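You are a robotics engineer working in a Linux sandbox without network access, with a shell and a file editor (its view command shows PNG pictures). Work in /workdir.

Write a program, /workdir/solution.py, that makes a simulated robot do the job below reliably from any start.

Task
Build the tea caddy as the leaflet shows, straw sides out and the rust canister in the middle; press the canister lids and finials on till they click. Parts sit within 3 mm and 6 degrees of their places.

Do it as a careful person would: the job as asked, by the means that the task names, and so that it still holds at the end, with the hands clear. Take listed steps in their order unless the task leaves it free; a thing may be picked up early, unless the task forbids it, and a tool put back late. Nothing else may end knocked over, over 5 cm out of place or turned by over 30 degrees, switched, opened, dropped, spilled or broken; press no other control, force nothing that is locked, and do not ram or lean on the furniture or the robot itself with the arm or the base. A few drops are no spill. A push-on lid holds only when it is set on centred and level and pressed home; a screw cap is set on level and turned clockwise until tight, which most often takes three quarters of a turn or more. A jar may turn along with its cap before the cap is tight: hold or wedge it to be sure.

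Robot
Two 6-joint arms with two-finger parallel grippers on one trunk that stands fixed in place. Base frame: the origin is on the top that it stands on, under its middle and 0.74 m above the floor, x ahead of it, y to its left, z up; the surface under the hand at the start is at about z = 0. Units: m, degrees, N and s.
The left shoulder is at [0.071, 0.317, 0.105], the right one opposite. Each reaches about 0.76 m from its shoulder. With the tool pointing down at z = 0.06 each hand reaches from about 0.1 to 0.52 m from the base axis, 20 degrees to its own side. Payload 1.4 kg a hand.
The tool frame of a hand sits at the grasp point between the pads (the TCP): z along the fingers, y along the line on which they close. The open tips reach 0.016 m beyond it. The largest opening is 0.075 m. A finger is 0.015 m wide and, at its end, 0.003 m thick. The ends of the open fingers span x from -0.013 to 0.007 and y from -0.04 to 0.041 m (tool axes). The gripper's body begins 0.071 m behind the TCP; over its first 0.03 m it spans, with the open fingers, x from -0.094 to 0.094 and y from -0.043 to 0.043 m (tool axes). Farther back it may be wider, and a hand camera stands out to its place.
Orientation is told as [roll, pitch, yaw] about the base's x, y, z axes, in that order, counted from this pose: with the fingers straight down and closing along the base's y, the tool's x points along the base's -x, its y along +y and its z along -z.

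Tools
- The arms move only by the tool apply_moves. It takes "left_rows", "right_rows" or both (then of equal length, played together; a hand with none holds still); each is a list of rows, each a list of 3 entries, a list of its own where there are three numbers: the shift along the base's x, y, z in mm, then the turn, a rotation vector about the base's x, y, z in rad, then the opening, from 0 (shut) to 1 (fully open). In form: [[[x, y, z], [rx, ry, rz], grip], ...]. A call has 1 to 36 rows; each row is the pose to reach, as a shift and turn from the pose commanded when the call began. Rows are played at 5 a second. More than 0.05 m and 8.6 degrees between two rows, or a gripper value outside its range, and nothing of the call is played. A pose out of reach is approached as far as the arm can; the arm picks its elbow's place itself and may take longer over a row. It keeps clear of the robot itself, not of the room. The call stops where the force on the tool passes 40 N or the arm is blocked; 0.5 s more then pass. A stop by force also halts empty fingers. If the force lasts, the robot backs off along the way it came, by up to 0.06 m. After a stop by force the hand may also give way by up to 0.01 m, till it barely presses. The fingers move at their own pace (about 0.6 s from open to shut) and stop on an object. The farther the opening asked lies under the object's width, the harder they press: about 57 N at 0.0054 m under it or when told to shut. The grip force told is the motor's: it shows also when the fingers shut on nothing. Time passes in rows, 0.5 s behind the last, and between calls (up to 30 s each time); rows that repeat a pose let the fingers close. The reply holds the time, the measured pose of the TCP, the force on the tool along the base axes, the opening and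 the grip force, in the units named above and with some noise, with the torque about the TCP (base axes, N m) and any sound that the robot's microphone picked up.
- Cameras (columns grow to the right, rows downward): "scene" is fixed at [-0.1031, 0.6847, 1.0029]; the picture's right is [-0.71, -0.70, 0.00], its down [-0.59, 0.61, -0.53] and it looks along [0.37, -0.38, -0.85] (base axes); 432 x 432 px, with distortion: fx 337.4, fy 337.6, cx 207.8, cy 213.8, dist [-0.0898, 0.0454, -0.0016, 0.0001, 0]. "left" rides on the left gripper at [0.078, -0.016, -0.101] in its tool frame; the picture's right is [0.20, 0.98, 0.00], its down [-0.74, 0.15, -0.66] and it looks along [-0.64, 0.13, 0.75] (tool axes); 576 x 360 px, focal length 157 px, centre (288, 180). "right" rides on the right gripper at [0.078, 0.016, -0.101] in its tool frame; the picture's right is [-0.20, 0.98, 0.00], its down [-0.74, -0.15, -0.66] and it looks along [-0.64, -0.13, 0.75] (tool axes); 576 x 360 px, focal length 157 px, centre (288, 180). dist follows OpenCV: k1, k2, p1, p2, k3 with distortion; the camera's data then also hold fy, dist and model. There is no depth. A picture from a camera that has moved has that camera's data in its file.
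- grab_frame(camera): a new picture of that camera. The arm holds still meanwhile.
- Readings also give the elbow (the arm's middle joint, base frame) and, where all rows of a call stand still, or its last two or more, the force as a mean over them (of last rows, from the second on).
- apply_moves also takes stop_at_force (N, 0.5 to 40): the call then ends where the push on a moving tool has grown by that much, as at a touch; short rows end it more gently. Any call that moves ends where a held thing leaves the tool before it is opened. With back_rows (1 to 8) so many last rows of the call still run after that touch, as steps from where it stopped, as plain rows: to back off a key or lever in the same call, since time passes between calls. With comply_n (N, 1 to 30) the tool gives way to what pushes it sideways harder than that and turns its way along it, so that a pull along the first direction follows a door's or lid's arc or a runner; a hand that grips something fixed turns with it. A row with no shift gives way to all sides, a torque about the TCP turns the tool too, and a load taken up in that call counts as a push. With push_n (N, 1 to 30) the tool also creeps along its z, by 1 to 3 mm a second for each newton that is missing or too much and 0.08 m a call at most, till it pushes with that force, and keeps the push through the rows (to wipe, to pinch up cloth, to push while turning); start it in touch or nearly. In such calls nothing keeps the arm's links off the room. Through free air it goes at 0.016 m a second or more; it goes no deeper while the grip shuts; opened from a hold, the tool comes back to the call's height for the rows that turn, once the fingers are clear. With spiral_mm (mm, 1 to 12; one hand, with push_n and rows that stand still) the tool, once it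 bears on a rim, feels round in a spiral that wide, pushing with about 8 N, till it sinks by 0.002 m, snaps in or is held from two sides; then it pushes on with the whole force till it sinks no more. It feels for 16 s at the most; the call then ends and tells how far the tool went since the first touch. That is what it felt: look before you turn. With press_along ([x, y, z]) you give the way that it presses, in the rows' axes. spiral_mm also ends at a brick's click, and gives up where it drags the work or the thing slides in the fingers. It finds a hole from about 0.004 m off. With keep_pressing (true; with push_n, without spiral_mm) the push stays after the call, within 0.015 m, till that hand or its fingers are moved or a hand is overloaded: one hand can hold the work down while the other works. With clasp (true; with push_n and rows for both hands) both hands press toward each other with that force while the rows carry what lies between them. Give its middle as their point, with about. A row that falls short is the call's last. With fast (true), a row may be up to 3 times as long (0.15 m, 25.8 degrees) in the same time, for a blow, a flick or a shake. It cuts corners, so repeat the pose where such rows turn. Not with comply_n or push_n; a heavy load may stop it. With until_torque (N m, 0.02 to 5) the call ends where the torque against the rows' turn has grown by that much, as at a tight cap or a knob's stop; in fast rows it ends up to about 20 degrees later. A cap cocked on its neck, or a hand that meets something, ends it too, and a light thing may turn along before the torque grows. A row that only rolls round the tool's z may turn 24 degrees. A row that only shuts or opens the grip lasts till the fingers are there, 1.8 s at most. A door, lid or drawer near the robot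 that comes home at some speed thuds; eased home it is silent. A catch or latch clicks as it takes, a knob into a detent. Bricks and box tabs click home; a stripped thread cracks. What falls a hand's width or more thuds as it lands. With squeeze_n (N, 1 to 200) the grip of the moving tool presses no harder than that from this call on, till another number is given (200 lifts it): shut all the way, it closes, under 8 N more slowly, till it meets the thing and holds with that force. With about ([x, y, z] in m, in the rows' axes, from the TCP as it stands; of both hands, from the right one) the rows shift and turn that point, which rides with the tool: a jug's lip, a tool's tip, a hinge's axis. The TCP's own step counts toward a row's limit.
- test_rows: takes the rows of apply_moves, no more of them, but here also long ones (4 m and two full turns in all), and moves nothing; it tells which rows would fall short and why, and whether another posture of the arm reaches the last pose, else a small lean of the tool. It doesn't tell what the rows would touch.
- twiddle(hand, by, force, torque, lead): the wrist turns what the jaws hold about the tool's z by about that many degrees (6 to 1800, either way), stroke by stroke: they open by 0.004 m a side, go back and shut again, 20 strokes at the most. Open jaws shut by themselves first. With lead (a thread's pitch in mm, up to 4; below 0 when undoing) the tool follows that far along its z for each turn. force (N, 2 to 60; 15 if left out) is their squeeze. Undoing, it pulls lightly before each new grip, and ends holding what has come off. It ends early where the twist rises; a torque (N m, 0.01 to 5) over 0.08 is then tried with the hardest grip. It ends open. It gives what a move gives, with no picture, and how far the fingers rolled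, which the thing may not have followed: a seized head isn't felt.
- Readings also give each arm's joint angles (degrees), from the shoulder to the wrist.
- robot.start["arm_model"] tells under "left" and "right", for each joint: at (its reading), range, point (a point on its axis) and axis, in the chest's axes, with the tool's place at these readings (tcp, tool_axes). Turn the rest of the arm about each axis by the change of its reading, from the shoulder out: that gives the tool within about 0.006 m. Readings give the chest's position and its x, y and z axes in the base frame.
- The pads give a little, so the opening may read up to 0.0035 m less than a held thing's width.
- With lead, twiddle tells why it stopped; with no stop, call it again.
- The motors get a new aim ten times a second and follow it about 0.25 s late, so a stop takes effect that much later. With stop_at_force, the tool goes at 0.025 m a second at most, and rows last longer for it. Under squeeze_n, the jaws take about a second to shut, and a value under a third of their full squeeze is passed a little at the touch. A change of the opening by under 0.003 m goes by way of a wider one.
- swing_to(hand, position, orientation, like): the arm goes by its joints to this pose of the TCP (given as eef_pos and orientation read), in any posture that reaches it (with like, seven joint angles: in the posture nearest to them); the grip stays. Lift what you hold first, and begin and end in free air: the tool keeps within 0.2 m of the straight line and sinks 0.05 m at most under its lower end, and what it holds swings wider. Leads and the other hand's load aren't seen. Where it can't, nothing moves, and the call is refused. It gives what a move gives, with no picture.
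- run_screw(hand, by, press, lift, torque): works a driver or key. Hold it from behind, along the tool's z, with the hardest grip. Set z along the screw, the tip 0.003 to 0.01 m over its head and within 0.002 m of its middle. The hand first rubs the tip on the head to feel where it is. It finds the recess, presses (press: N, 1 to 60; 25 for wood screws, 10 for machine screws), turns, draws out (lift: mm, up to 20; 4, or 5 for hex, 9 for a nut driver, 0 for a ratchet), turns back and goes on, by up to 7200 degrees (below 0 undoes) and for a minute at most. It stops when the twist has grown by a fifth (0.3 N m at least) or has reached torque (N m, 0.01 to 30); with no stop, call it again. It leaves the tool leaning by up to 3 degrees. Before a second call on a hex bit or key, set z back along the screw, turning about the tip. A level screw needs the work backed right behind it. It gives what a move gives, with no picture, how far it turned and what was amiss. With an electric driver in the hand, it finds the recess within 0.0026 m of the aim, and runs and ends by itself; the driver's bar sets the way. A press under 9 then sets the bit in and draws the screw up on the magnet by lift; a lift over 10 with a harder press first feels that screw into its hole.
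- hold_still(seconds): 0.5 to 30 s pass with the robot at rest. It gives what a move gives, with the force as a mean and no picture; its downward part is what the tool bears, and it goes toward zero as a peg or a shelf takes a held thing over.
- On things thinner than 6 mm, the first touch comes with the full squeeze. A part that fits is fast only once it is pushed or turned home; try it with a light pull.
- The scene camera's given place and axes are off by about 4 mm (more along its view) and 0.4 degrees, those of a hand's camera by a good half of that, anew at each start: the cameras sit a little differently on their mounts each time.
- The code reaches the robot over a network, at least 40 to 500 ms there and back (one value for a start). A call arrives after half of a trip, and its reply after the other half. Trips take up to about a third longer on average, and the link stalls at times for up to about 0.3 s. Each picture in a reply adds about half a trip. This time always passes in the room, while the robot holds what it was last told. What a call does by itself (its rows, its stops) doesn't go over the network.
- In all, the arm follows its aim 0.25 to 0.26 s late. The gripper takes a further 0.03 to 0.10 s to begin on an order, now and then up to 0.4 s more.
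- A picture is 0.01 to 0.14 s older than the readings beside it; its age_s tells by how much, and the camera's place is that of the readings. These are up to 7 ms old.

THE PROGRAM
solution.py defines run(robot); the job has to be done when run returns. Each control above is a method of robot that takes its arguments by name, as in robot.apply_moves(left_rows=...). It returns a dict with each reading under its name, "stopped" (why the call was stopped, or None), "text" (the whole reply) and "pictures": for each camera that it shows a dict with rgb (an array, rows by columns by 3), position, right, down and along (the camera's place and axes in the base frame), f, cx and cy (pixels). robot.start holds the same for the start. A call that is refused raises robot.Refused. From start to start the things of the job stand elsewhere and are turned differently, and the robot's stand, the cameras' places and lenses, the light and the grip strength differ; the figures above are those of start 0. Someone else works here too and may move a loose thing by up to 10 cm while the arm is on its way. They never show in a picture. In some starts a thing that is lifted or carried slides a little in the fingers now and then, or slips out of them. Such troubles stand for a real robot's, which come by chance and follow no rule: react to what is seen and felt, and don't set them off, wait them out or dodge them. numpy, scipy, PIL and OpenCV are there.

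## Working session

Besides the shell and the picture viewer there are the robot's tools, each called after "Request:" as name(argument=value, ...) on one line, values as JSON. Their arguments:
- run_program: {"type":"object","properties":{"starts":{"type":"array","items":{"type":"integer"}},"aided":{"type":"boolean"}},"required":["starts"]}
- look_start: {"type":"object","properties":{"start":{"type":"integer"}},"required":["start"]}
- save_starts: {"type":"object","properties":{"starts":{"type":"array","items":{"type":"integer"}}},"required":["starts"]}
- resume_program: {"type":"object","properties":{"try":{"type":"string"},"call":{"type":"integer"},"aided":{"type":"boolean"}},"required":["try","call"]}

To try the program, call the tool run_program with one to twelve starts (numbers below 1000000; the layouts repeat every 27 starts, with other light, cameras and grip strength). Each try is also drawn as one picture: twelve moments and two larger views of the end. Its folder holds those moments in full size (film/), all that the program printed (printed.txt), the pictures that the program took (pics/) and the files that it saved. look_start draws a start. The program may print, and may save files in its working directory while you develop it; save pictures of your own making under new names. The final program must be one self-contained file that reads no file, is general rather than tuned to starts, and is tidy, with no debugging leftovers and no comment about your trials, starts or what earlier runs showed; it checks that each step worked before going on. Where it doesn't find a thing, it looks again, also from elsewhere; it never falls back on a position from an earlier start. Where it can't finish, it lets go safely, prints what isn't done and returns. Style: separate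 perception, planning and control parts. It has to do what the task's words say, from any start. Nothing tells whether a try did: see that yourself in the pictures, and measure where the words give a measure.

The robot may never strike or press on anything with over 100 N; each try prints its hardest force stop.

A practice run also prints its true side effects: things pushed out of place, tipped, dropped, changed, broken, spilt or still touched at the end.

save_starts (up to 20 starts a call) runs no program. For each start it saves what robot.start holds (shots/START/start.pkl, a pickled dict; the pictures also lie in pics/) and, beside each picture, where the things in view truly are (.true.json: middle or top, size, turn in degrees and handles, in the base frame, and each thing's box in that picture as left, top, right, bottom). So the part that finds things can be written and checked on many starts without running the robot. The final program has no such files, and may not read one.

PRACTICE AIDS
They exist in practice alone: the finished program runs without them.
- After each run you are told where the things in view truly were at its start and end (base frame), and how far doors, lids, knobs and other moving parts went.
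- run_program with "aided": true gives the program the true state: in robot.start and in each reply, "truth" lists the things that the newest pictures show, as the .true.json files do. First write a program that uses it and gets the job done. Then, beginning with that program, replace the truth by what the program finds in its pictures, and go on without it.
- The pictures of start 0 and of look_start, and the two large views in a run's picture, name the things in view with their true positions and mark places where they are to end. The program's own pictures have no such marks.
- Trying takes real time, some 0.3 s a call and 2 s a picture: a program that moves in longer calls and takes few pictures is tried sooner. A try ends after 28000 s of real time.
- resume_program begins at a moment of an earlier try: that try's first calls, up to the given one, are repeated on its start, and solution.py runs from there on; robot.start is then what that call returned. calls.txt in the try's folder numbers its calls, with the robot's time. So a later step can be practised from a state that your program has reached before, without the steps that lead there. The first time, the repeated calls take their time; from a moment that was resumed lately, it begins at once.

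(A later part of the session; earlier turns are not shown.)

```bash
cd /workdir; cat env.sh; ls -la . src dev; wc -l src/*; cat src/a_base.py src/b_shapes.py
```

```text
export MALLOC_MMAP_THRESHOLD_=1000000000 MALLOC_TRIM_THRESHOLD_=2000000000 OMP_NUM_THREADS=1 OPENBLAS_NUM_THREADS=1; cd /workdir
.:
total 60
drwxr-xr-x  9 agent agent 4096 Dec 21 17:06 .
drwxr-xr-x 22 root  root  4096 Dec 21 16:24 ..
drwxr-xr-x  3 agent agent 4096 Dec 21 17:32 dev
-rw-r--r--  1 agent agent  129 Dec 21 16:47 env.sh
drwxr-xr-x  2 agent agent 4096 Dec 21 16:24 pics
drwxr-xr-x 15 agent agent 4096 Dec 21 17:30 runs
drwxr-xr-x 34 agent agent 4096 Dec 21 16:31 shots
-rw-r--r--  1 agent agent  930 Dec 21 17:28 solution.py
drwxr-xr-x  2 agent agent 4096 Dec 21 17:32 src
drwxr-xr-x  3 agent agent 4096 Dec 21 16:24 start0
-rw-r--r--  1 agent agent  835 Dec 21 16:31 stats.py
drwxr-xr-x  2 agent agent 4096 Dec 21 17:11 v
-rw-r--r--  1 agent agent  794 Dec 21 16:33 vr.py
-rw-r--r--  1 agent agent  626 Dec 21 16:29 vv.py

dev:
total 138588
drwxr-xr-x 3 agent agent     4096 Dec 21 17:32 .
drwxr-xr-x 9 agent agent     4096 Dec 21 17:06 ..
-rw-r--r-- 1 agent agent      939 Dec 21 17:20 G.pkl
drwxr-xr-x 2 agent agent     4096 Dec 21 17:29 __pycache__
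-rw-r--r-- 1 agent agent     2399 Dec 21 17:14 ba.py
-rw-r--r-- 1 agent agent     2102 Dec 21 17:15 ba2.py
-rw-r--r-- 1 agent agent     3371 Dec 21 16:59 collect2.py
-rw-r--r-- 1 agent agent      139 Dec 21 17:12 core.py
-rw-r--r-- 1 agent agent     1723 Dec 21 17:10 crops.py
-rw-r--r-- 1 agent agent     1258 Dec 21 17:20 cs.py
-rw-r--r-- 1 agent agent     1725 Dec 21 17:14 dv.py
-rw-r--r-- 1 agent agent     2714 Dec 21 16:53 ex.py
-rw-r--r-- 1 agent agent     2428 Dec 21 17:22 fg.py
-rw-r--r-- 1 agent agent     8800 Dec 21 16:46 geo.py
-rw-r--r-- 1 agent agent     2085 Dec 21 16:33 kin.py
-rw-r--r-- 1 agent agent 66921563 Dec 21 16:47 pnp.pkl
-rw-r--r-- 1 agent agent 74876622 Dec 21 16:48 pnp2.pkl
-rw-r--r-- 1 agent agent     2503 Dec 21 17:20 pshapes.py
-rw-r--r-- 1 agent agent      749 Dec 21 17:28 rec.py
-rw-r--r-- 1 agent agent     1900 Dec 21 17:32 sv.py
-rw-r--r-- 1 agent agent     2842 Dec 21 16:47 t1.py
-rw-r--r-- 1 agent agent     1292 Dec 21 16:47 t2.py
-rw-r--r-- 1 agent agent     2471 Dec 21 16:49 t3.py
-rw-r--r-- 1 agent agent     2971 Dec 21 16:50 t4.py
-rw-r--r-- 1 agent agent     3455 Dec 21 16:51 t5.py
-rw-r--r-- 1 agent agent     1904 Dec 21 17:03 t6.py
-rw-r--r-- 1 agent agent     3209 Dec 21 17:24 views.py

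src:
total 76
drwxr-xr-x 2 agent agent  4096 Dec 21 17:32 .
drwxr-xr-x 9 agent agent  4096 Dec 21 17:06 ..
-rw-r--r-- 1 agent agent  9746 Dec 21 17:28 a_base.py
-rw-r--r-- 1 agent agent  4561 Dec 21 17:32 b_shapes.py
-rw-r--r-- 1 agent agent  3739 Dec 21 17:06 c_kin.py
-rw-r--r-- 1 agent agent 10214 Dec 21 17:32 d_see.py
-rw-r--r-- 1 agent agent 10407 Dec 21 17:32 e_scene.py
-rw-r--r-- 1 agent agent  6706 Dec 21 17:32 f_find.py
-rw-r--r-- 1 agent agent  6576 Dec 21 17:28 g_room.py
-rw-r--r-- 1 agent agent  3781 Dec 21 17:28 i_arm.py
  239 src/a_base.py
   81 src/b_shapes.py
   70 src/c_kin.py
  174 src/d_see.py
  200 src/e_scene.py
  110 src/f_find.py
  111 src/g_room.py
   84 src/i_arm.py
 1069 total
"""Builds the tea caddy with two soft arms, guided by the cameras on their hands.

The file has six parts: geometry, shapes of the things, kinematics, perception,
planning, control, and at the end the job itself. Lengths are metres and angles
radians, except in the tables of shapes, which are in millimetres.
"""
import functools
import itertools

import cv2
import numpy as np
from scipy.spatial.transform import Rotation

MM = 0.001
DEG = np.pi / 180


# =============================================================================
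# Geometry
# =============================================================================

def skew(v):
    return np.array([[0, -v[2], v[1]], [v[2], 0, -v[0]], [-v[1], v[0], 0]])


def turn(vector):
    """The rotation matrix of a rotation vector."""
    angle = np.linalg.norm(vector)
    k = skew(np.divide(vector, max(angle, 1e-12)))
    return np.eye(3) + np.sin(angle) * k + (1 - np.cos(angle)) * k @ k


def turn_of(matrix):
    return Rotation.from_matrix(matrix).as_rotvec()


def frame(rotation=np.eye(3), place=(0, 0, 0)):
    pose = np.eye(4)
    pose[:3, :3], pose[:3, 3] = rotation, place
    return pose


def upright(x=0.0, y=0.0, z=0.0, yaw=0.0):
    return frame(turn([0, 0, yaw]), (x, y, z))


def inverse(pose):
    return frame(pose[:3, :3].T, -pose[:3, :3].T @ pose[:3, 3])


def apply(pose, points):
    return np.asarray(points) @ pose[:3, :3].T + pose[:3, 3]


def nudged(pose, step):
    """The pose shifted by step[:3] and turned by step[3:] about its own origin."""
    return frame(turn(step[3:]) @ pose[:3, :3], pose[:3, 3] + step[:3])


def gap(start, goal):
    """The step that nudges one pose onto another."""
    return np.r_[goal[:3, 3] - start[:3, 3], turn_of(goal[:3, :3] @ start[:3, :3].T)]


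def raised(poses, height):
    poses = poses.copy()
    poses[..., 2, 3] += height
    return poses


def pivot(point):
    """Maps a step about this point to the same motion told about the origin."""
    matrix = np.eye(6)
    matrix[:3, 3:] = skew(point)
    return matrix


def in_axes(pose):
    """Maps a step in the pose's own axes to the same motion told about the origin."""
    return pivot(pose[:3, 3]) @ np.kron(np.eye(2), pose[:3, :3])


def yaw_of(pose):
    return np.arctan2(pose[1, 0], pose[0, 0])


def wrap(angle, period=2 * np.pi):
    return (angle + period / 2) % period - period / 2


def unit(vectors):
    return vectors / np.maximum(np.linalg.norm(vectors, axis=-1, keepdims=True), 1e-12)


def size(vector):
    return float(np.linalg.norm(vector))


FINGERS_DOWN = np.diag([-1.0, 1.0, -1.0])


class Solid:
    """A convex solid, the meet of the half-spaces normals . x <= offsets."""
    bore = 0.0

    def hit(self, eye, rays):
        """Which rays hit the solid, how far off, and the surface's normal there."""
        slope = rays @ self.normals.T
        crossing = (self.offsets - self.normals @ eye) / np.where(abs(slope) < 1e-9, 1e-9, slope)
        entries = np.where(slope <= -1e-9, crossing, -9.0)
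        near, normal = entries.max(1), self.normals[entries.argmax(1)]
        far = np.where(slope > -1e-9, crossing, 9.0).min(1)
        if self.bore:
            start, flat = (eye - self.centre)[:2], rays[:, :2]
            a, b = (flat * flat).sum(1) + 1e-12, flat @ start
            root = np.sqrt(np.maximum(b * b - a * (start @ start - self.bore ** 2), 0))
            wall = (root - b) / a
            hollow = ((-root - b) / a < near) & (near < wall)
            near = np.where(hollow, wall, near)
            inward = np.c_[-(start + flat * wall[:, None]) / self.bore, np.zeros(len(rays))]
            normal = np.where(hollow[:, None], inward, normal)
        return (near < far) & (near > 0), near, normal


def corner_distance(beyond):
    """The distance from a solid, given the distances beyond its square-set faces; below 0 inside."""
    return np.linalg.norm(np.maximum(beyond, 0), axis=-1) + np.minimum(beyond.max(-1), 0)


def along(a, b, step):
    """Evenly spread points on a straight edge, and its direction at each."""
    count = max(1, round(size(b - a) / step))
    return a + np.outer((np.arange(count) + 0.5) / count, b - a), np.tile(unit(b - a), (count, 1))


class Block(Solid):
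    """A box, or a wedge between two level rectangles (x0, x1, y0, y1), in mm."""
    EDGES = [(i, (i + 1) % 4, 4, i) for i in range(4)] + [(i + 4, (i + 1) % 4 + 4, 5, i) for i in range(4)] \
        + [(i, i + 4, (i - 1) % 4, i) for i in range(4)]

    def __init__(self, stuff, z0, z1, low, high=None, traced=True):
        self.stuff, self.traced = stuff, traced
        c = np.array([(r[i], r[j], z) for r, z in ((low, z0), (high or low, z1))
                      for i, j in ((0, 2), (1, 2), (1, 3), (0, 3))]) * MM
        sides = [unit(np.cross(c[(i + 1) % 4] - c[i], c[i + 4] - c[i])) for i in range(4)]
        self.corners, self.normals = c, np.array(sides + [(0, 0, -1), (0, 0, 1)])
        self.offsets = (self.normals * c[[0, 1, 2, 3, 0, 4]]).sum(1)
        self.centre = c.mean(0)
        self.radius = np.linalg.norm(c - self.centre, axis=1).max()

    def distance(self, points):
        return corner_distance(points @ self.normals.T - self.offsets)

    def edges(self, eye, step):
        facing = self.normals @ eye > self.offsets
        return [along(self.corners[a], self.corners[b], step)
                for a, b, f, g in self.EDGES if facing[f] or facing[g]]


class Round(Solid):
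    """An upright cylinder, tube or cut cone, in mm."""

    def __init__(self, stuff, z0, z1, r0, r1=None, at=(0, 0), bore=0.0, traced=True):
        self.stuff, self.traced, self.bore = stuff, traced, bore * MM
        self.z, self.r = np.array([z0, z1]) * MM, np.array([r0, r1 or r0]) * MM
        self.foot = np.r_[at, 0] * MM
        self.taper = (self.r[0] - self.r[1]) / (self.z[1] - self.z[0])
        angles = np.arange(24) * np.pi / 12
        sides = unit(np.c_[np.cos(angles), np.sin(angles), np.full(24, self.taper)])
        reach = (self.r[0] + self.taper * self.z[0]) / np.hypot(1, self.taper)
        self.normals = np.vstack([sides, (0, 0, -1), (0, 0, 1)])
        self.offsets = np.r_[reach + sides @ self.foot, -self.z[0], self.z[1]]
        self.centre = self.foot + (0, 0, self.z.mean())
        self.radius = 1.02 * np.hypot(self.r.max(), (self.z[1] - self.z[0]) / 2)

    def distance(self, points):
        z = points[..., 2]
        wall = np.linalg.norm(points[..., :2] - self.foot[:2], axis=-1) - self.r[0] + self.taper * (z - self.z[0])
        return corner_distance(np.stack([wall / np.hypot(1, self.taper), self.z[0] - z, z - self.z[1]], -1))

    def edges(self, eye, step):
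        found = []
        for z, r in list(zip(self.z, self.r)) + [(z, self.bore) for z in self.z if self.bore]:
            count = max(6, int(2 * np.pi * r / step))
            a = (np.arange(count) + 0.5) * 2 * np.pi / count
            found.append((self.foot + np.c_[r * np.cos(a), r * np.sin(a), np.full(count, z)],
                          np.c_[-np.sin(a), np.cos(a), np.zeros(count)]))
        eye = eye - self.foot
        graze = (self.r[0] - self.taper * (eye[2] - self.z[0])) / max(size(eye[:2]), 1e-9)
        for side in (-1, 1) if abs(graze) < 1 else ():
            a = np.arctan2(eye[1], eye[0]) + side * np.arccos(graze)
            ends = self.foot + np.c_[self.r * np.cos(a), self.r * np.sin(a), self.z]
            found.append(along(ends[0], ends[1], step))
        return found


class Shape:
    """Solids that move as one: those that are seen, and plainer ones to keep clear of."""

    def __init__(self, solids, hull=None):
        self.solids, self.hull = solids, hull or solids
        centres = np.array([s.centre for s in solids])
        self.centre = (centres.min(0) + centres.max(0)) / 2
        self.radius = max(size(s.centre - self.centre) + s.radius for s in solids + self.hull)

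    def balls(self):
        """Small balls (x, y, z, radius) that fill the shape."""
        axes = (np.arange(middle - self.radius, middle + self.radius, 3 * MM) for middle in self.centre)
        grid = np.stack(np.meshgrid(*axes), -1).reshape(-1, 3)
        inside = grid[np.min([solid.distance(grid) for solid in self.hull], 0) < 0]
        cells = np.unique((inside - inside.min(0)) // (11.9 * MM), axis=0, return_inverse=True)[1].ravel()
        centres = np.transpose([np.bincount(cells, axis) for axis in inside.T]) / np.bincount(cells)[:, None]
        return np.c_[centres, np.full(len(centres), 6 * MM)]


def cast(eye, rays, placed):
    """Traces rays through (pose, shape) pairs: depth, stuff, normal and index of what each hits."""
    count = len(rays)
    depth, stuff = np.full(count, 9.0), np.zeros(count, int)
    normal, owner = np.zeros((count, 3)), np.full(count, -1)
    for index, (pose, shape) in enumerate(placed):
        chosen = grazing(apply(pose, shape.centre) - eye, shape.radius, rays)
        start, local = (eye - pose[:3, 3]) @ pose[:3, :3], rays[chosen] @ pose[:3, :3]
        for solid in shape.solids if len(chosen) else ():
            close = grazing(solid.centre - start, solid.radius, local)
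            if len(close):
                hits, near, facing = solid.hit(start, local[close])
                hits &= near < depth[chosen[close]]
                close = chosen[close[hits]]
                depth[close], stuff[close], owner[close] = near[hits], solid.stuff, index
                normal[close] = facing[hits] @ pose[:3, :3].T
    return depth, stuff, normal, owner


def grazing(centre, radius, rays):
    """The indices of the rays from the origin that pass through a ball."""
    beyond = centre @ centre - radius ** 2
    return np.flatnonzero(rays @ centre > (np.sqrt(beyond) if beyond > 0 else -9))


# =============================================================================
# Shapes of the things, in mm, each standing on z = 0
# =============================================================================

TABLE, DARK, WOOD, HOLE, BRASS, TEAL, RUST, GOLD, PALE, BOARD, PAPER = range(11)
TINTS = np.array([(0, 0, 0), (0, 0, -.25), (.48, -.08, -.08), (.58, -.2, -.36), (.63, .24, -.13), (-.43, .34, -.1),
                  (.65, -.19, -.15), (.57, .26, -.07), (.31, 0, .04), (.56, .1, -.12), (.08, .02, .14)])
CORNERS = [(1, 1), (-1, 1), (-1, -1), (1, -1)]


def square(x, y=None, at=(0, 0)):
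    """A rectangle by its half widths."""
    return at[0] - x, at[0] + x, at[1] - (y or x), at[1] + (y or x)



RODS = [(80 * i, 50 * j) for i, j in CORNERS]
RINGS = [(-47, 0), (0, 0), (47, 0)]

PLINTH = Shape([Block(WOOD, 0, 16, square(99.4, 69.6))]
               + [Block(BRASS, 16, 74, square(3.6, at=rod)) for rod in RODS]
               + [Round(BRASS, 74, 92.5, 2.9, at=rod) for rod in RODS]
               + [Round(BRASS, 16, 20.6, 23.4, at=ring, bore=21) for ring in RINGS],
               [Block(WOOD, 0, 16, square(100, 70)), Block(BRASS, 16, 20.6, square(70.5, 23.5))]
               + [Round(BRASS, 16, 96, 5, 4, at=rod) for rod in RODS])


def canister(stuff):
    return Shape([Round(BRASS, 0, 3, 20.15), Round(stuff, 3, 35.2, 20.15), Round(BRASS, 35.2, 42.3, 19.3, 18.3, bore=17.5),
                  Round(BRASS, 35.2, 35.3, 19.3, traced=False)], [Round(stuff, 0, 42.5, 20.4)])


def panel(half):
    """A panel with its straw side towards -y."""
    return Shape([Block(PALE, 0, 58.5, square(half - 0.6, 2.27)),
                  Block(TEAL, 0, 58.5, square(half - 0.6, 0.03, (0, -2.27)), traced=False),
                  Block(BOARD, 0, 58.5, square(half - 0.6, 0.03, (0, 2.27)), traced=False)],
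                 [Block(PALE, 0, 59, square(half, 2.5))])


CAP = Shape([Round(BRASS, 0, 9.3, 20.85), Round(BRASS, 9.3, 12, 20.85, 8, traced=False)], [Round(BRASS, 0, 12, 21.3)])
POST = Shape([Block(WOOD, 0, 59, square(4.2, at=(7.45 * i, 7.45 * j))) for i, j in CORNERS]
             + [Block(WOOD, 0, 59, square(8.25, 3.25)), Block(WOOD, 0, 59, square(3.25, 8.25)),
                Block(HOLE, 59, 59.05, square(4.27))], [Block(WOOD, 0, 59.5, square(12))])
COLLAR_BARS = [(-93.75, 93.75, 38.25, 63.85), (-93.75, 93.75, -63.85, -38.25),
               (68.2, 93.75, -38.25, 38.25), (-93.75, -68.2, -38.25, 38.25)]
COLLAR = Shape([Block(WOOD, 0, 9.2, bar) for bar in COLLAR_BARS]
               + [Block(HOLE, 9.2, 9.25, square(3.9, at=rod)) for rod in RODS],
               [Block(WOOD, 0, 10, bar) for bar in COLLAR_BARS])
FINIAL = Shape([Round(BRASS, 0, 11.8, 7.05), Round(BRASS, 11.8, 16.5, 5, traced=False), Round(BRASS, 16.5, 21.8, 6.5, 1.9)],
               [Round(BRASS, 0, 23, 7.3)])
SUNBURST = Shape([Block(WOOD, 0, 4.4, square(67, 37.5)), Block(WOOD, 4.4, 11.4, square(70.2, 43.7)),
                  Block(TEAL, 11.4, 11.45, square(70.2, 43.7), traced=False),
                  Round(BRASS, 11.4, 18.8, 6, 9.5, traced=False), Round(BRASS, 18.8, 28.8, 9.55)],
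                 [Block(TEAL, 0, 11.5, square(70.5, 44)), Round(BRASS, 11.5, 31, 9.8)])
RACK = Shape([Block(BOARD, 0, 16.2, square(34.9, 76))])
LEAFLET = Shape([Block(PAPER, 0, 285, (0, 2, -210, 210), (104, 106, -210, 210))],
                [Block(PAPER, 0, 295, (-6, 190, -218, 218), (98, 120, -218, 218))])

OPEN = 0.075


# A finger's cross-sections in the tool's axes: z, back x, front x, thickness.
FINGER = [(-62, -85, 9, 24), (-50, -50, 9, 20.2), (-4.5, -20.4, 6.8, 4.6), (12, -7.8, 6.2, 3.5), (16, -2.6, 5.3, 2.2)]


def gripper(width, sections=FINGER):
    """A gripper opened to this width (mm), as its own camera sees it."""
    fingers = [Block(DARK, a[0], b[0], *((s[1], s[2], *sorted((way * width / 2, way * (width / 2 + s[3])))) for s in (a, b)),
                     traced=a[0] > -55) for a, b in zip(sections, sections[1:]) for way in (1, -1)]
    return Shape(fingers + [Block(DARK, -92, -62, (-90, 0, -45, 45), traced=False),
                            Block(DARK, -80, -62, (-90, 6, -width / 2 - 26, width / 2 + 26), traced=False),
                            Round(DARK, -200, -90, 32, at=(-44, 0), traced=False)])


MAST = Shape([Round(DARK, 0, 75, 58), Round(DARK, 75, 800, 40, at=(-12, 0))])
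FOOT = Shape([Round(DARK, 0, 150, 50), Block(DARK, 0, 12, (-50, 40, -102, 102))])
OTHER_HAND = Shape([Block(DARK, -140, 20, (-100, 110, -70, 70)), Round(DARK, -290, -140, 70, at=(-44, 0))])
CLUTTER = Shape([Block(DARK, 0, 100, (-200, 900, -600, 1000))])
```

```bash
cd /workdir; cat src/c_kin.py src/d_see.py
```

```text
# =============================================================================
# Kinematics
# =============================================================================

JOINTS = [0, 1, 3, 4, 5, 6]


class Chain:
    """One arm's joints, from the robot's own model. All methods take stacks of poses or joint angles."""

    def __init__(self, start, side):
        model, chest = start["arm_model"][side], np.array(start["chest position"])
        self.rest = np.radians(model["at"])[JOINTS]
        self.low, self.high = np.radians(model["range"])[JOINTS].T
        self.points = np.array(model["point"])[JOINTS] + chest
        self.axes = unit(np.array(model["axis"])[JOINTS])
        self.tool = frame(Rotation.from_matrix(np.transpose(model["tool_axes"])).as_matrix(), model["tcp"] + chest)
        p, a = self.points, self.axes
        self.foot = p[0, :2]
        self.wrist = apply(inverse(self.tool), p[5] + a[5] * ((p[4] - p[5]) @ a[5]))
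        self.links = [size(p[2] - p[1]), size(p[3] - p[2]), size(apply(self.tool, self.wrist) - p[3])]
        self.shoulder = size(p[1, :2] - self.foot), p[1, 2]
        self.zero = self._bends(self.tool[None])[0][0]
        probes = self.forward(self.rest + 0.02 * np.eye(6))[0]
        self.sense = np.sign(np.diag(wrap(self._bends(probes)[0] - self.zero)))

    def forward(self, angles):
        """The tool's poses, and the points and axes of the joints."""
        angles = np.atleast_2d(angles)
        pose = np.tile(np.eye(4), (len(angles), 1, 1))
        points, axes = [], []
        for point, axis, angle in zip(self.points, self.axes, (angles - self.rest).T):
            points.append(pose[:, :3, :3] @ point + pose[:, :3, 3])
            axes.append(pose[:, :3, :3] @ axis)
            k = np.zeros((4, 4))
            k[:3, :3], k[:3, 3] = skew(axis), np.cross(point, axis)
            pose = pose @ (np.eye(4) + np.sin(angle)[:, None, None] * k + (1 - np.cos(angle))[:, None, None] * (k @ k))
        return pose @ self.tool, np.stack(points, 1), np.stack(axes, 1)

    def _bends(self, poses):
        """The joints' geometric angles, and how far the arm is from fully stretched."""
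        x, z = poses[:, :3, 0], poses[:, :3, 2]
        wrist = poses[:, :3, :3] @ self.wrist + poses[:, :3, 3]
        offset = wrist[:, :2] - self.foot
        swing = np.arctan2(offset[:, 1], offset[:, 0])
        out = np.c_[np.cos(swing), np.sin(swing), np.zeros(len(poses))]
        across = np.cross((0, 0, 1), out)
        pitch = np.arctan2((z * out).sum(1), -z[:, 2])
        sway = np.arcsin(np.clip((z * across).sum(1), -1, 1))
        hinge = unit(np.cross(across, z))
        roll = np.arctan2((np.cross(hinge, x) * z).sum(1), (hinge * x).sum(1))
        upper, fore, last = self.links
        r = np.linalg.norm(offset, axis=1) - last * np.sin(pitch) - self.shoulder[0]
        h = wrist[:, 2] + last * np.cos(pitch) - self.shoulder[1]
        cosine = (r * r + h * h - upper ** 2 - fore ** 2) / (2 * upper * fore)
        elbow = np.arccos(np.clip(cosine, -1, 1))
        lift = np.arctan2(h, r) + np.arctan2(fore * np.sin(elbow), upper + fore * np.cos(elbow))
        return np.c_[swing, lift, elbow, pitch - lift + elbow, sway, roll], np.where(cosine < 1, elbow - 0.3, -cosine)

    def solve(self, poses):
        """The joint angles for these poses, and their least distance from a joint's end."""
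        bends, stretch = self._bends(np.reshape(poses, (-1, 4, 4)))
        middle = (self.low + self.high) / 2
        angles = middle + wrap(self.rest + self.sense * (bends - self.zero) - middle)
        return angles, np.minimum(self.slack(angles), stretch)

    def slack(self, angles):
        return np.minimum(angles - self.low, self.high - angles).min(-1)


# =============================================================================
# Perception: pictures, and how well a shape's edges lie on them
# =============================================================================

def sample(image, pixels):
    flat = pixels.reshape(len(pixels), -1, 2).astype(np.float32)
    values = cv2.remap(image, flat[..., 0], flat[..., 1], cv2.INTER_LINEAR, borderMode=cv2.BORDER_REPLICATE)
    return values.reshape(pixels.shape[:-1] + image.shape[2:])


def tint_of(rgb):
    """Red against blue and green against both, whatever the brightness; and the brightness, weighed less."""
    red, green, blue = np.moveaxis(rgb, -1, 0)
    warm, leafy, total = red - blue, 2 * green - red - blue, red + green + blue + 12
    scale = np.hypot(warm, leafy) + 0.25 * total
    return np.stack([warm / scale, leafy / scale, 0.2 * np.log(total)], -1)


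class Picture:
    """A hand camera's picture, balanced so that the table is grey, with that hand's reading."""

    def __init__(self, shot, hand):
        self.hand, self.reading = hand, hand.reading
        self.focal, self.middle = shot["f"], np.array([shot["cx"], shot["cy"]]) - 0.5
        rgb = shot["rgb"].astype(np.float32)
        pixels = rgb[::4, ::4].reshape(-1, 3)
        shares = pixels / (pixels.sum(1, keepdims=True) + 1e-6)
        shares, grey = shares[(pixels.sum(1) > 150) & (pixels.max(1) < 235)], hand.grey
        for width in (0.09, 0.05, 0.025, 0.015):
            close = shares[np.linalg.norm(shares - grey, axis=1) < width]
            grey = np.median(close, axis=0) if len(close) > 300 else grey
        self.grey, self.image = grey, rgb / (3 * grey).astype(np.float32)
        self.tint = tint_of(self.image)
        self.extent = np.array(rgb.shape[1::-1])

    def project(self, points):
        return points[..., :2] / np.maximum(points[..., 2:], 1e-3) * self.focal + self.middle

    def rays(self, pixels):
        return unit(np.concatenate([(pixels - self.middle) / self.focal, np.ones(pixels.shape[:-1] + (1,))], -1))

    def shows(self, points, border=3):
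        pixels = self.project(points)
        return (points[..., 2] > 0.02) & (pixels > border).all(-1) & (pixels < self.extent - 1 - border).all(-1)

    def likeness(self, stuffs):
        """How much each pixel looks like one of these stuffs, from 0 to 1."""
        if PAPER in stuffs:
            table = np.median(self.tint[..., 2][np.linalg.norm(self.tint[..., :2], axis=-1) < 0.1])
            return np.clip((self.tint[..., 2] - table - 0.06) / 0.04, 0, 1)
        depth = np.linalg.norm(self.tint[..., :2], axis=-1)
        nearest = (self.tint[..., :2] @ unit(TINTS[list(stuffs), :2]).T.astype(np.float32)).max(-1) / (depth + 1e-6)
        return np.clip((depth - 0.12) / 0.1, 0, 1) * np.clip((nearest - 0.88) / 0.08, 0, 1)


class Outline:
    """Points on the edges of one thing that a camera should see, with the stuff on either side."""

    def __init__(self, picture, camera, placed, index, spacing=2.5):
        pose, shape = placed[index]
        view = inverse(camera) @ pose
        eye = inverse(view)[:3, 3]
        edges = [(*edge, np.full(len(edge[0]), number)) for number, solid in enumerate(shape.solids) if solid.traced
                 for edge in solid.edges(eye, spacing * max(size(solid.centre - eye), 0.1) / picture.focal)]
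        points, tangents, solids = (np.concatenate(column) for column in zip(*edges))
        spots = apply(view, points)
        pixels = picture.project(spots)
        runs = picture.project(apply(view, points + 1e-4 * tangents)) - pixels
        keep = picture.shows(spots) & (np.linalg.norm(runs, axis=1) * spots[:, 2] > 2.5e-5 * picture.focal)
        points, solids, spots, pixels, runs = (a[keep] for a in (points, solids, spots, pixels, runs))
        normals = unit(runs[:, ::-1] * (-1, 1))
        rays = picture.rays(np.concatenate([pixels + k * normals for k in (0, -0.8, 0.8)])) @ camera[:3, :3].T
        depth, stuff, facing, owner = (a.reshape(3, len(points), *a.shape[1:]) for a in cast(camera[:3, 3], rays, placed))
        reach, own = np.linalg.norm(spots, axis=1), owner[1:] == index
        keep = (depth[0] > reach - 1.2 * MM) & own.any(0) & (own | (depth[1:] > reach - 2 * MM)).all(0)
        keep &= (stuff[1] != stuff[2]) | ((facing[1] * facing[2]).sum(1) < 0.7) | (abs(depth[1] - depth[2]) > 6 * MM)
        self.picture, self.points, self.normals, self.solids = picture, points[keep], normals[keep], solids[keep]
        self.stuffs, self.outward = stuff[1:, keep], (own[0] * 1.0 - own[1])[keep]
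        self.change = TINTS[self.stuffs[1]] - TINTS[self.stuffs[0]]
        self.bold = np.linalg.norm(self.change, axis=1) > 0.15

    def __len__(self):
        return len(self.points)

    def slopes(self, view):
        """How far each point moves across its edge, in pixels, for a step in the thing's own axes."""
        spots = apply(view, self.points)
        pull = np.c_[self.normals, -(self.normals * spots[:, :2]).sum(1) / spots[:, 2]]
        pull = pull * (self.picture.focal / spots[:, 2:]) @ view[:3, :3]
        return np.c_[pull, np.cross(self.points, pull)]

    def match(self, view, reach):
        """Looks across each edge for a step of the right colours: how far off it lies, and how clear it is."""
        picture, normals = self.picture, self.normals[:, None]
        span = np.ceil(np.max(reach)) + 2.5
        offsets = np.arange(-span, span + 0.1, 0.5)
        line = picture.project(apply(view, self.points))[:, None] + offsets[:, None] * normals
        colours = sum(sample(picture.image, line + k * normals[..., ::-1] * (1, -1)) for k in (-1, 0, 1)) / 3
        steps = colours[:, 2:] - colours[:, :-2]
        strength = np.sqrt(steps.mean(-1) ** 2 + 3 * steps.var(-1))
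        before, here, after, offsets = strength[:, 2:-4], strength[:, 3:-3], strength[:, 4:-2], offsets[4:-4]
        tints = tint_of(colours)
        change, wanted = tints[:, 8:] - tints[:, :-8], self.change[:, None]
        fits = np.where(self.bold[:, None],
                        np.clip(2 * (change * wanted).sum(-1) / ((wanted ** 2).sum(-1) + 1e-6), 0, 1),
                        0.7 * np.clip(1.3 - 3 * np.linalg.norm(change[..., :2], axis=-1), 0, 1))
        far = offsets / np.reshape(reach, (-1, 1))
        score = (here >= before) * (here > after) * here / (here + 8) * fits * np.exp(-far ** 2 / 2) * (abs(far) < 1.2)
        best = np.arange(len(score)), score.argmax(1)
        a, b, c = before[best], here[best], after[best]
        clear = score[best] * (score[best] > 0.12)
        return (offsets[best[1]] + 0.25 * (a - c) / np.minimum(a - 2 * b + c, -1e-6)) * (clear > 0), clear

    def contrast(self, views, width):
        """For many views at once: how well the colours on both sides of the edges agree, from 0 to about 1."""
        chosen = np.flatnonzero(self.bold)
        chosen = chosen[::1 + len(chosen) // 120]
        spots = self.points[chosen] @ views[:, :3, :3].transpose(0, 2, 1) + views[:, None, :3, 3]
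        pixels, side, wanted = self.picture.project(spots), width * self.normals[chosen], self.change[chosen]
        change = sample(self.picture.tint, pixels + side) - sample(self.picture.tint, pixels - side)
        square = (wanted ** 2).sum(1)
        astray = abs(change[..., 0] * wanted[:, 1] - change[..., 1] * wanted[:, 0]) / square
        return (np.clip((change * wanted).sum(-1) / square, -0.5, 0.8) - np.clip(astray - 0.2, 0, 0.4)).mean(1) / 0.8

    def blur(self, view, doubt):
        """How far off, in pixels, the edges may be for this covariance of the thing's pose."""
        slopes = self.slopes(view)
        return float(np.sqrt(np.percentile((slopes @ doubt * slopes).sum(1), 80)))

    def fit(self, view, doubt, step, reaches):
        """Draws the outline onto the picture. Gives the step, the information gained and the share of edges met."""
        for reach in reaches:
            now = view @ stepped(step)
            offsets, clear = self.match(now, reach)
            slopes = np.c_[self.slopes(now), self.outward]
            misses, offsets = offsets, offsets + slopes[:, :6] @ step
            for tolerance in (reach, 0.5 * reach, 0.3 * reach):
                weights = clear / (1 + (misses / tolerance) ** 2) / (EDGE_NOISE ** 2 * (1 + len(self) / 40))
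                normal, pull = slopes.T @ (slopes * weights[:, None]), slopes.T @ (weights * offsets)
                swell = normal[6] / (normal[6, 6] + EDGE_SWELL ** -2)
                information = (normal - np.outer(swell, normal[6]))[:6, :6]
                step = doubt @ np.linalg.solve(information @ doubt + np.eye(6), (pull - swell * pull[6])[:6])
                grown = pull[6] / (normal[6, 6] + EDGE_SWELL ** -2) - swell[:6] @ step
                misses = offsets - slopes @ np.r_[step, grown]
        return step, information, float(((clear > 0.15) & (abs(misses) < 0.9))[self.bold].mean())


EDGE_NOISE, EDGE_SWELL = 0.4, 0.2


def stepped(steps):
    """The poses that steps in a thing's own axes lead to."""
    steps = np.asarray(steps)
    poses = np.zeros(steps.shape[:-1] + (4, 4))
    poses[..., :3, :3] = Rotation.from_rotvec(steps[..., 3:]).as_matrix()
    poses[..., :3, 3], poses[..., 3, 3] = steps[..., :3], 1
    return poses


def grope(sights, doubt, blur, count=500):
    """Searches, by narrowing random draws, for the step that lays (outline, view) pairs best on their pictures."""
    draws = np.random.default_rng(0)
    root, best, spread = np.linalg.cholesky(doubt), np.zeros(6), 1.3 * np.eye(6)
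    for width in np.geomspace(np.clip(blur / 2, 2, 7), 1.5, 4):
        tries = best + np.vstack([np.zeros(6), draws.normal(size=(count, 6)) @ spread.T])
        poses = stepped(tries @ root.T)
        scores = np.average([outline.contrast(view @ poses, width) for outline, view in sights], axis=0,
                            weights=[np.sqrt(outline.bold.sum()) for outline, _ in sights])
        order = np.argsort(0.002 * (tries ** 2).sum(1) - scores)
        best, around = tries[order[0]], tries[order[1:20]] - tries[order[0]]
        spread, count = np.linalg.cholesky(around.T @ around / 25 + 1e-6 * np.eye(6)), 250
    return root @ best, float(scores[order[0]])
```

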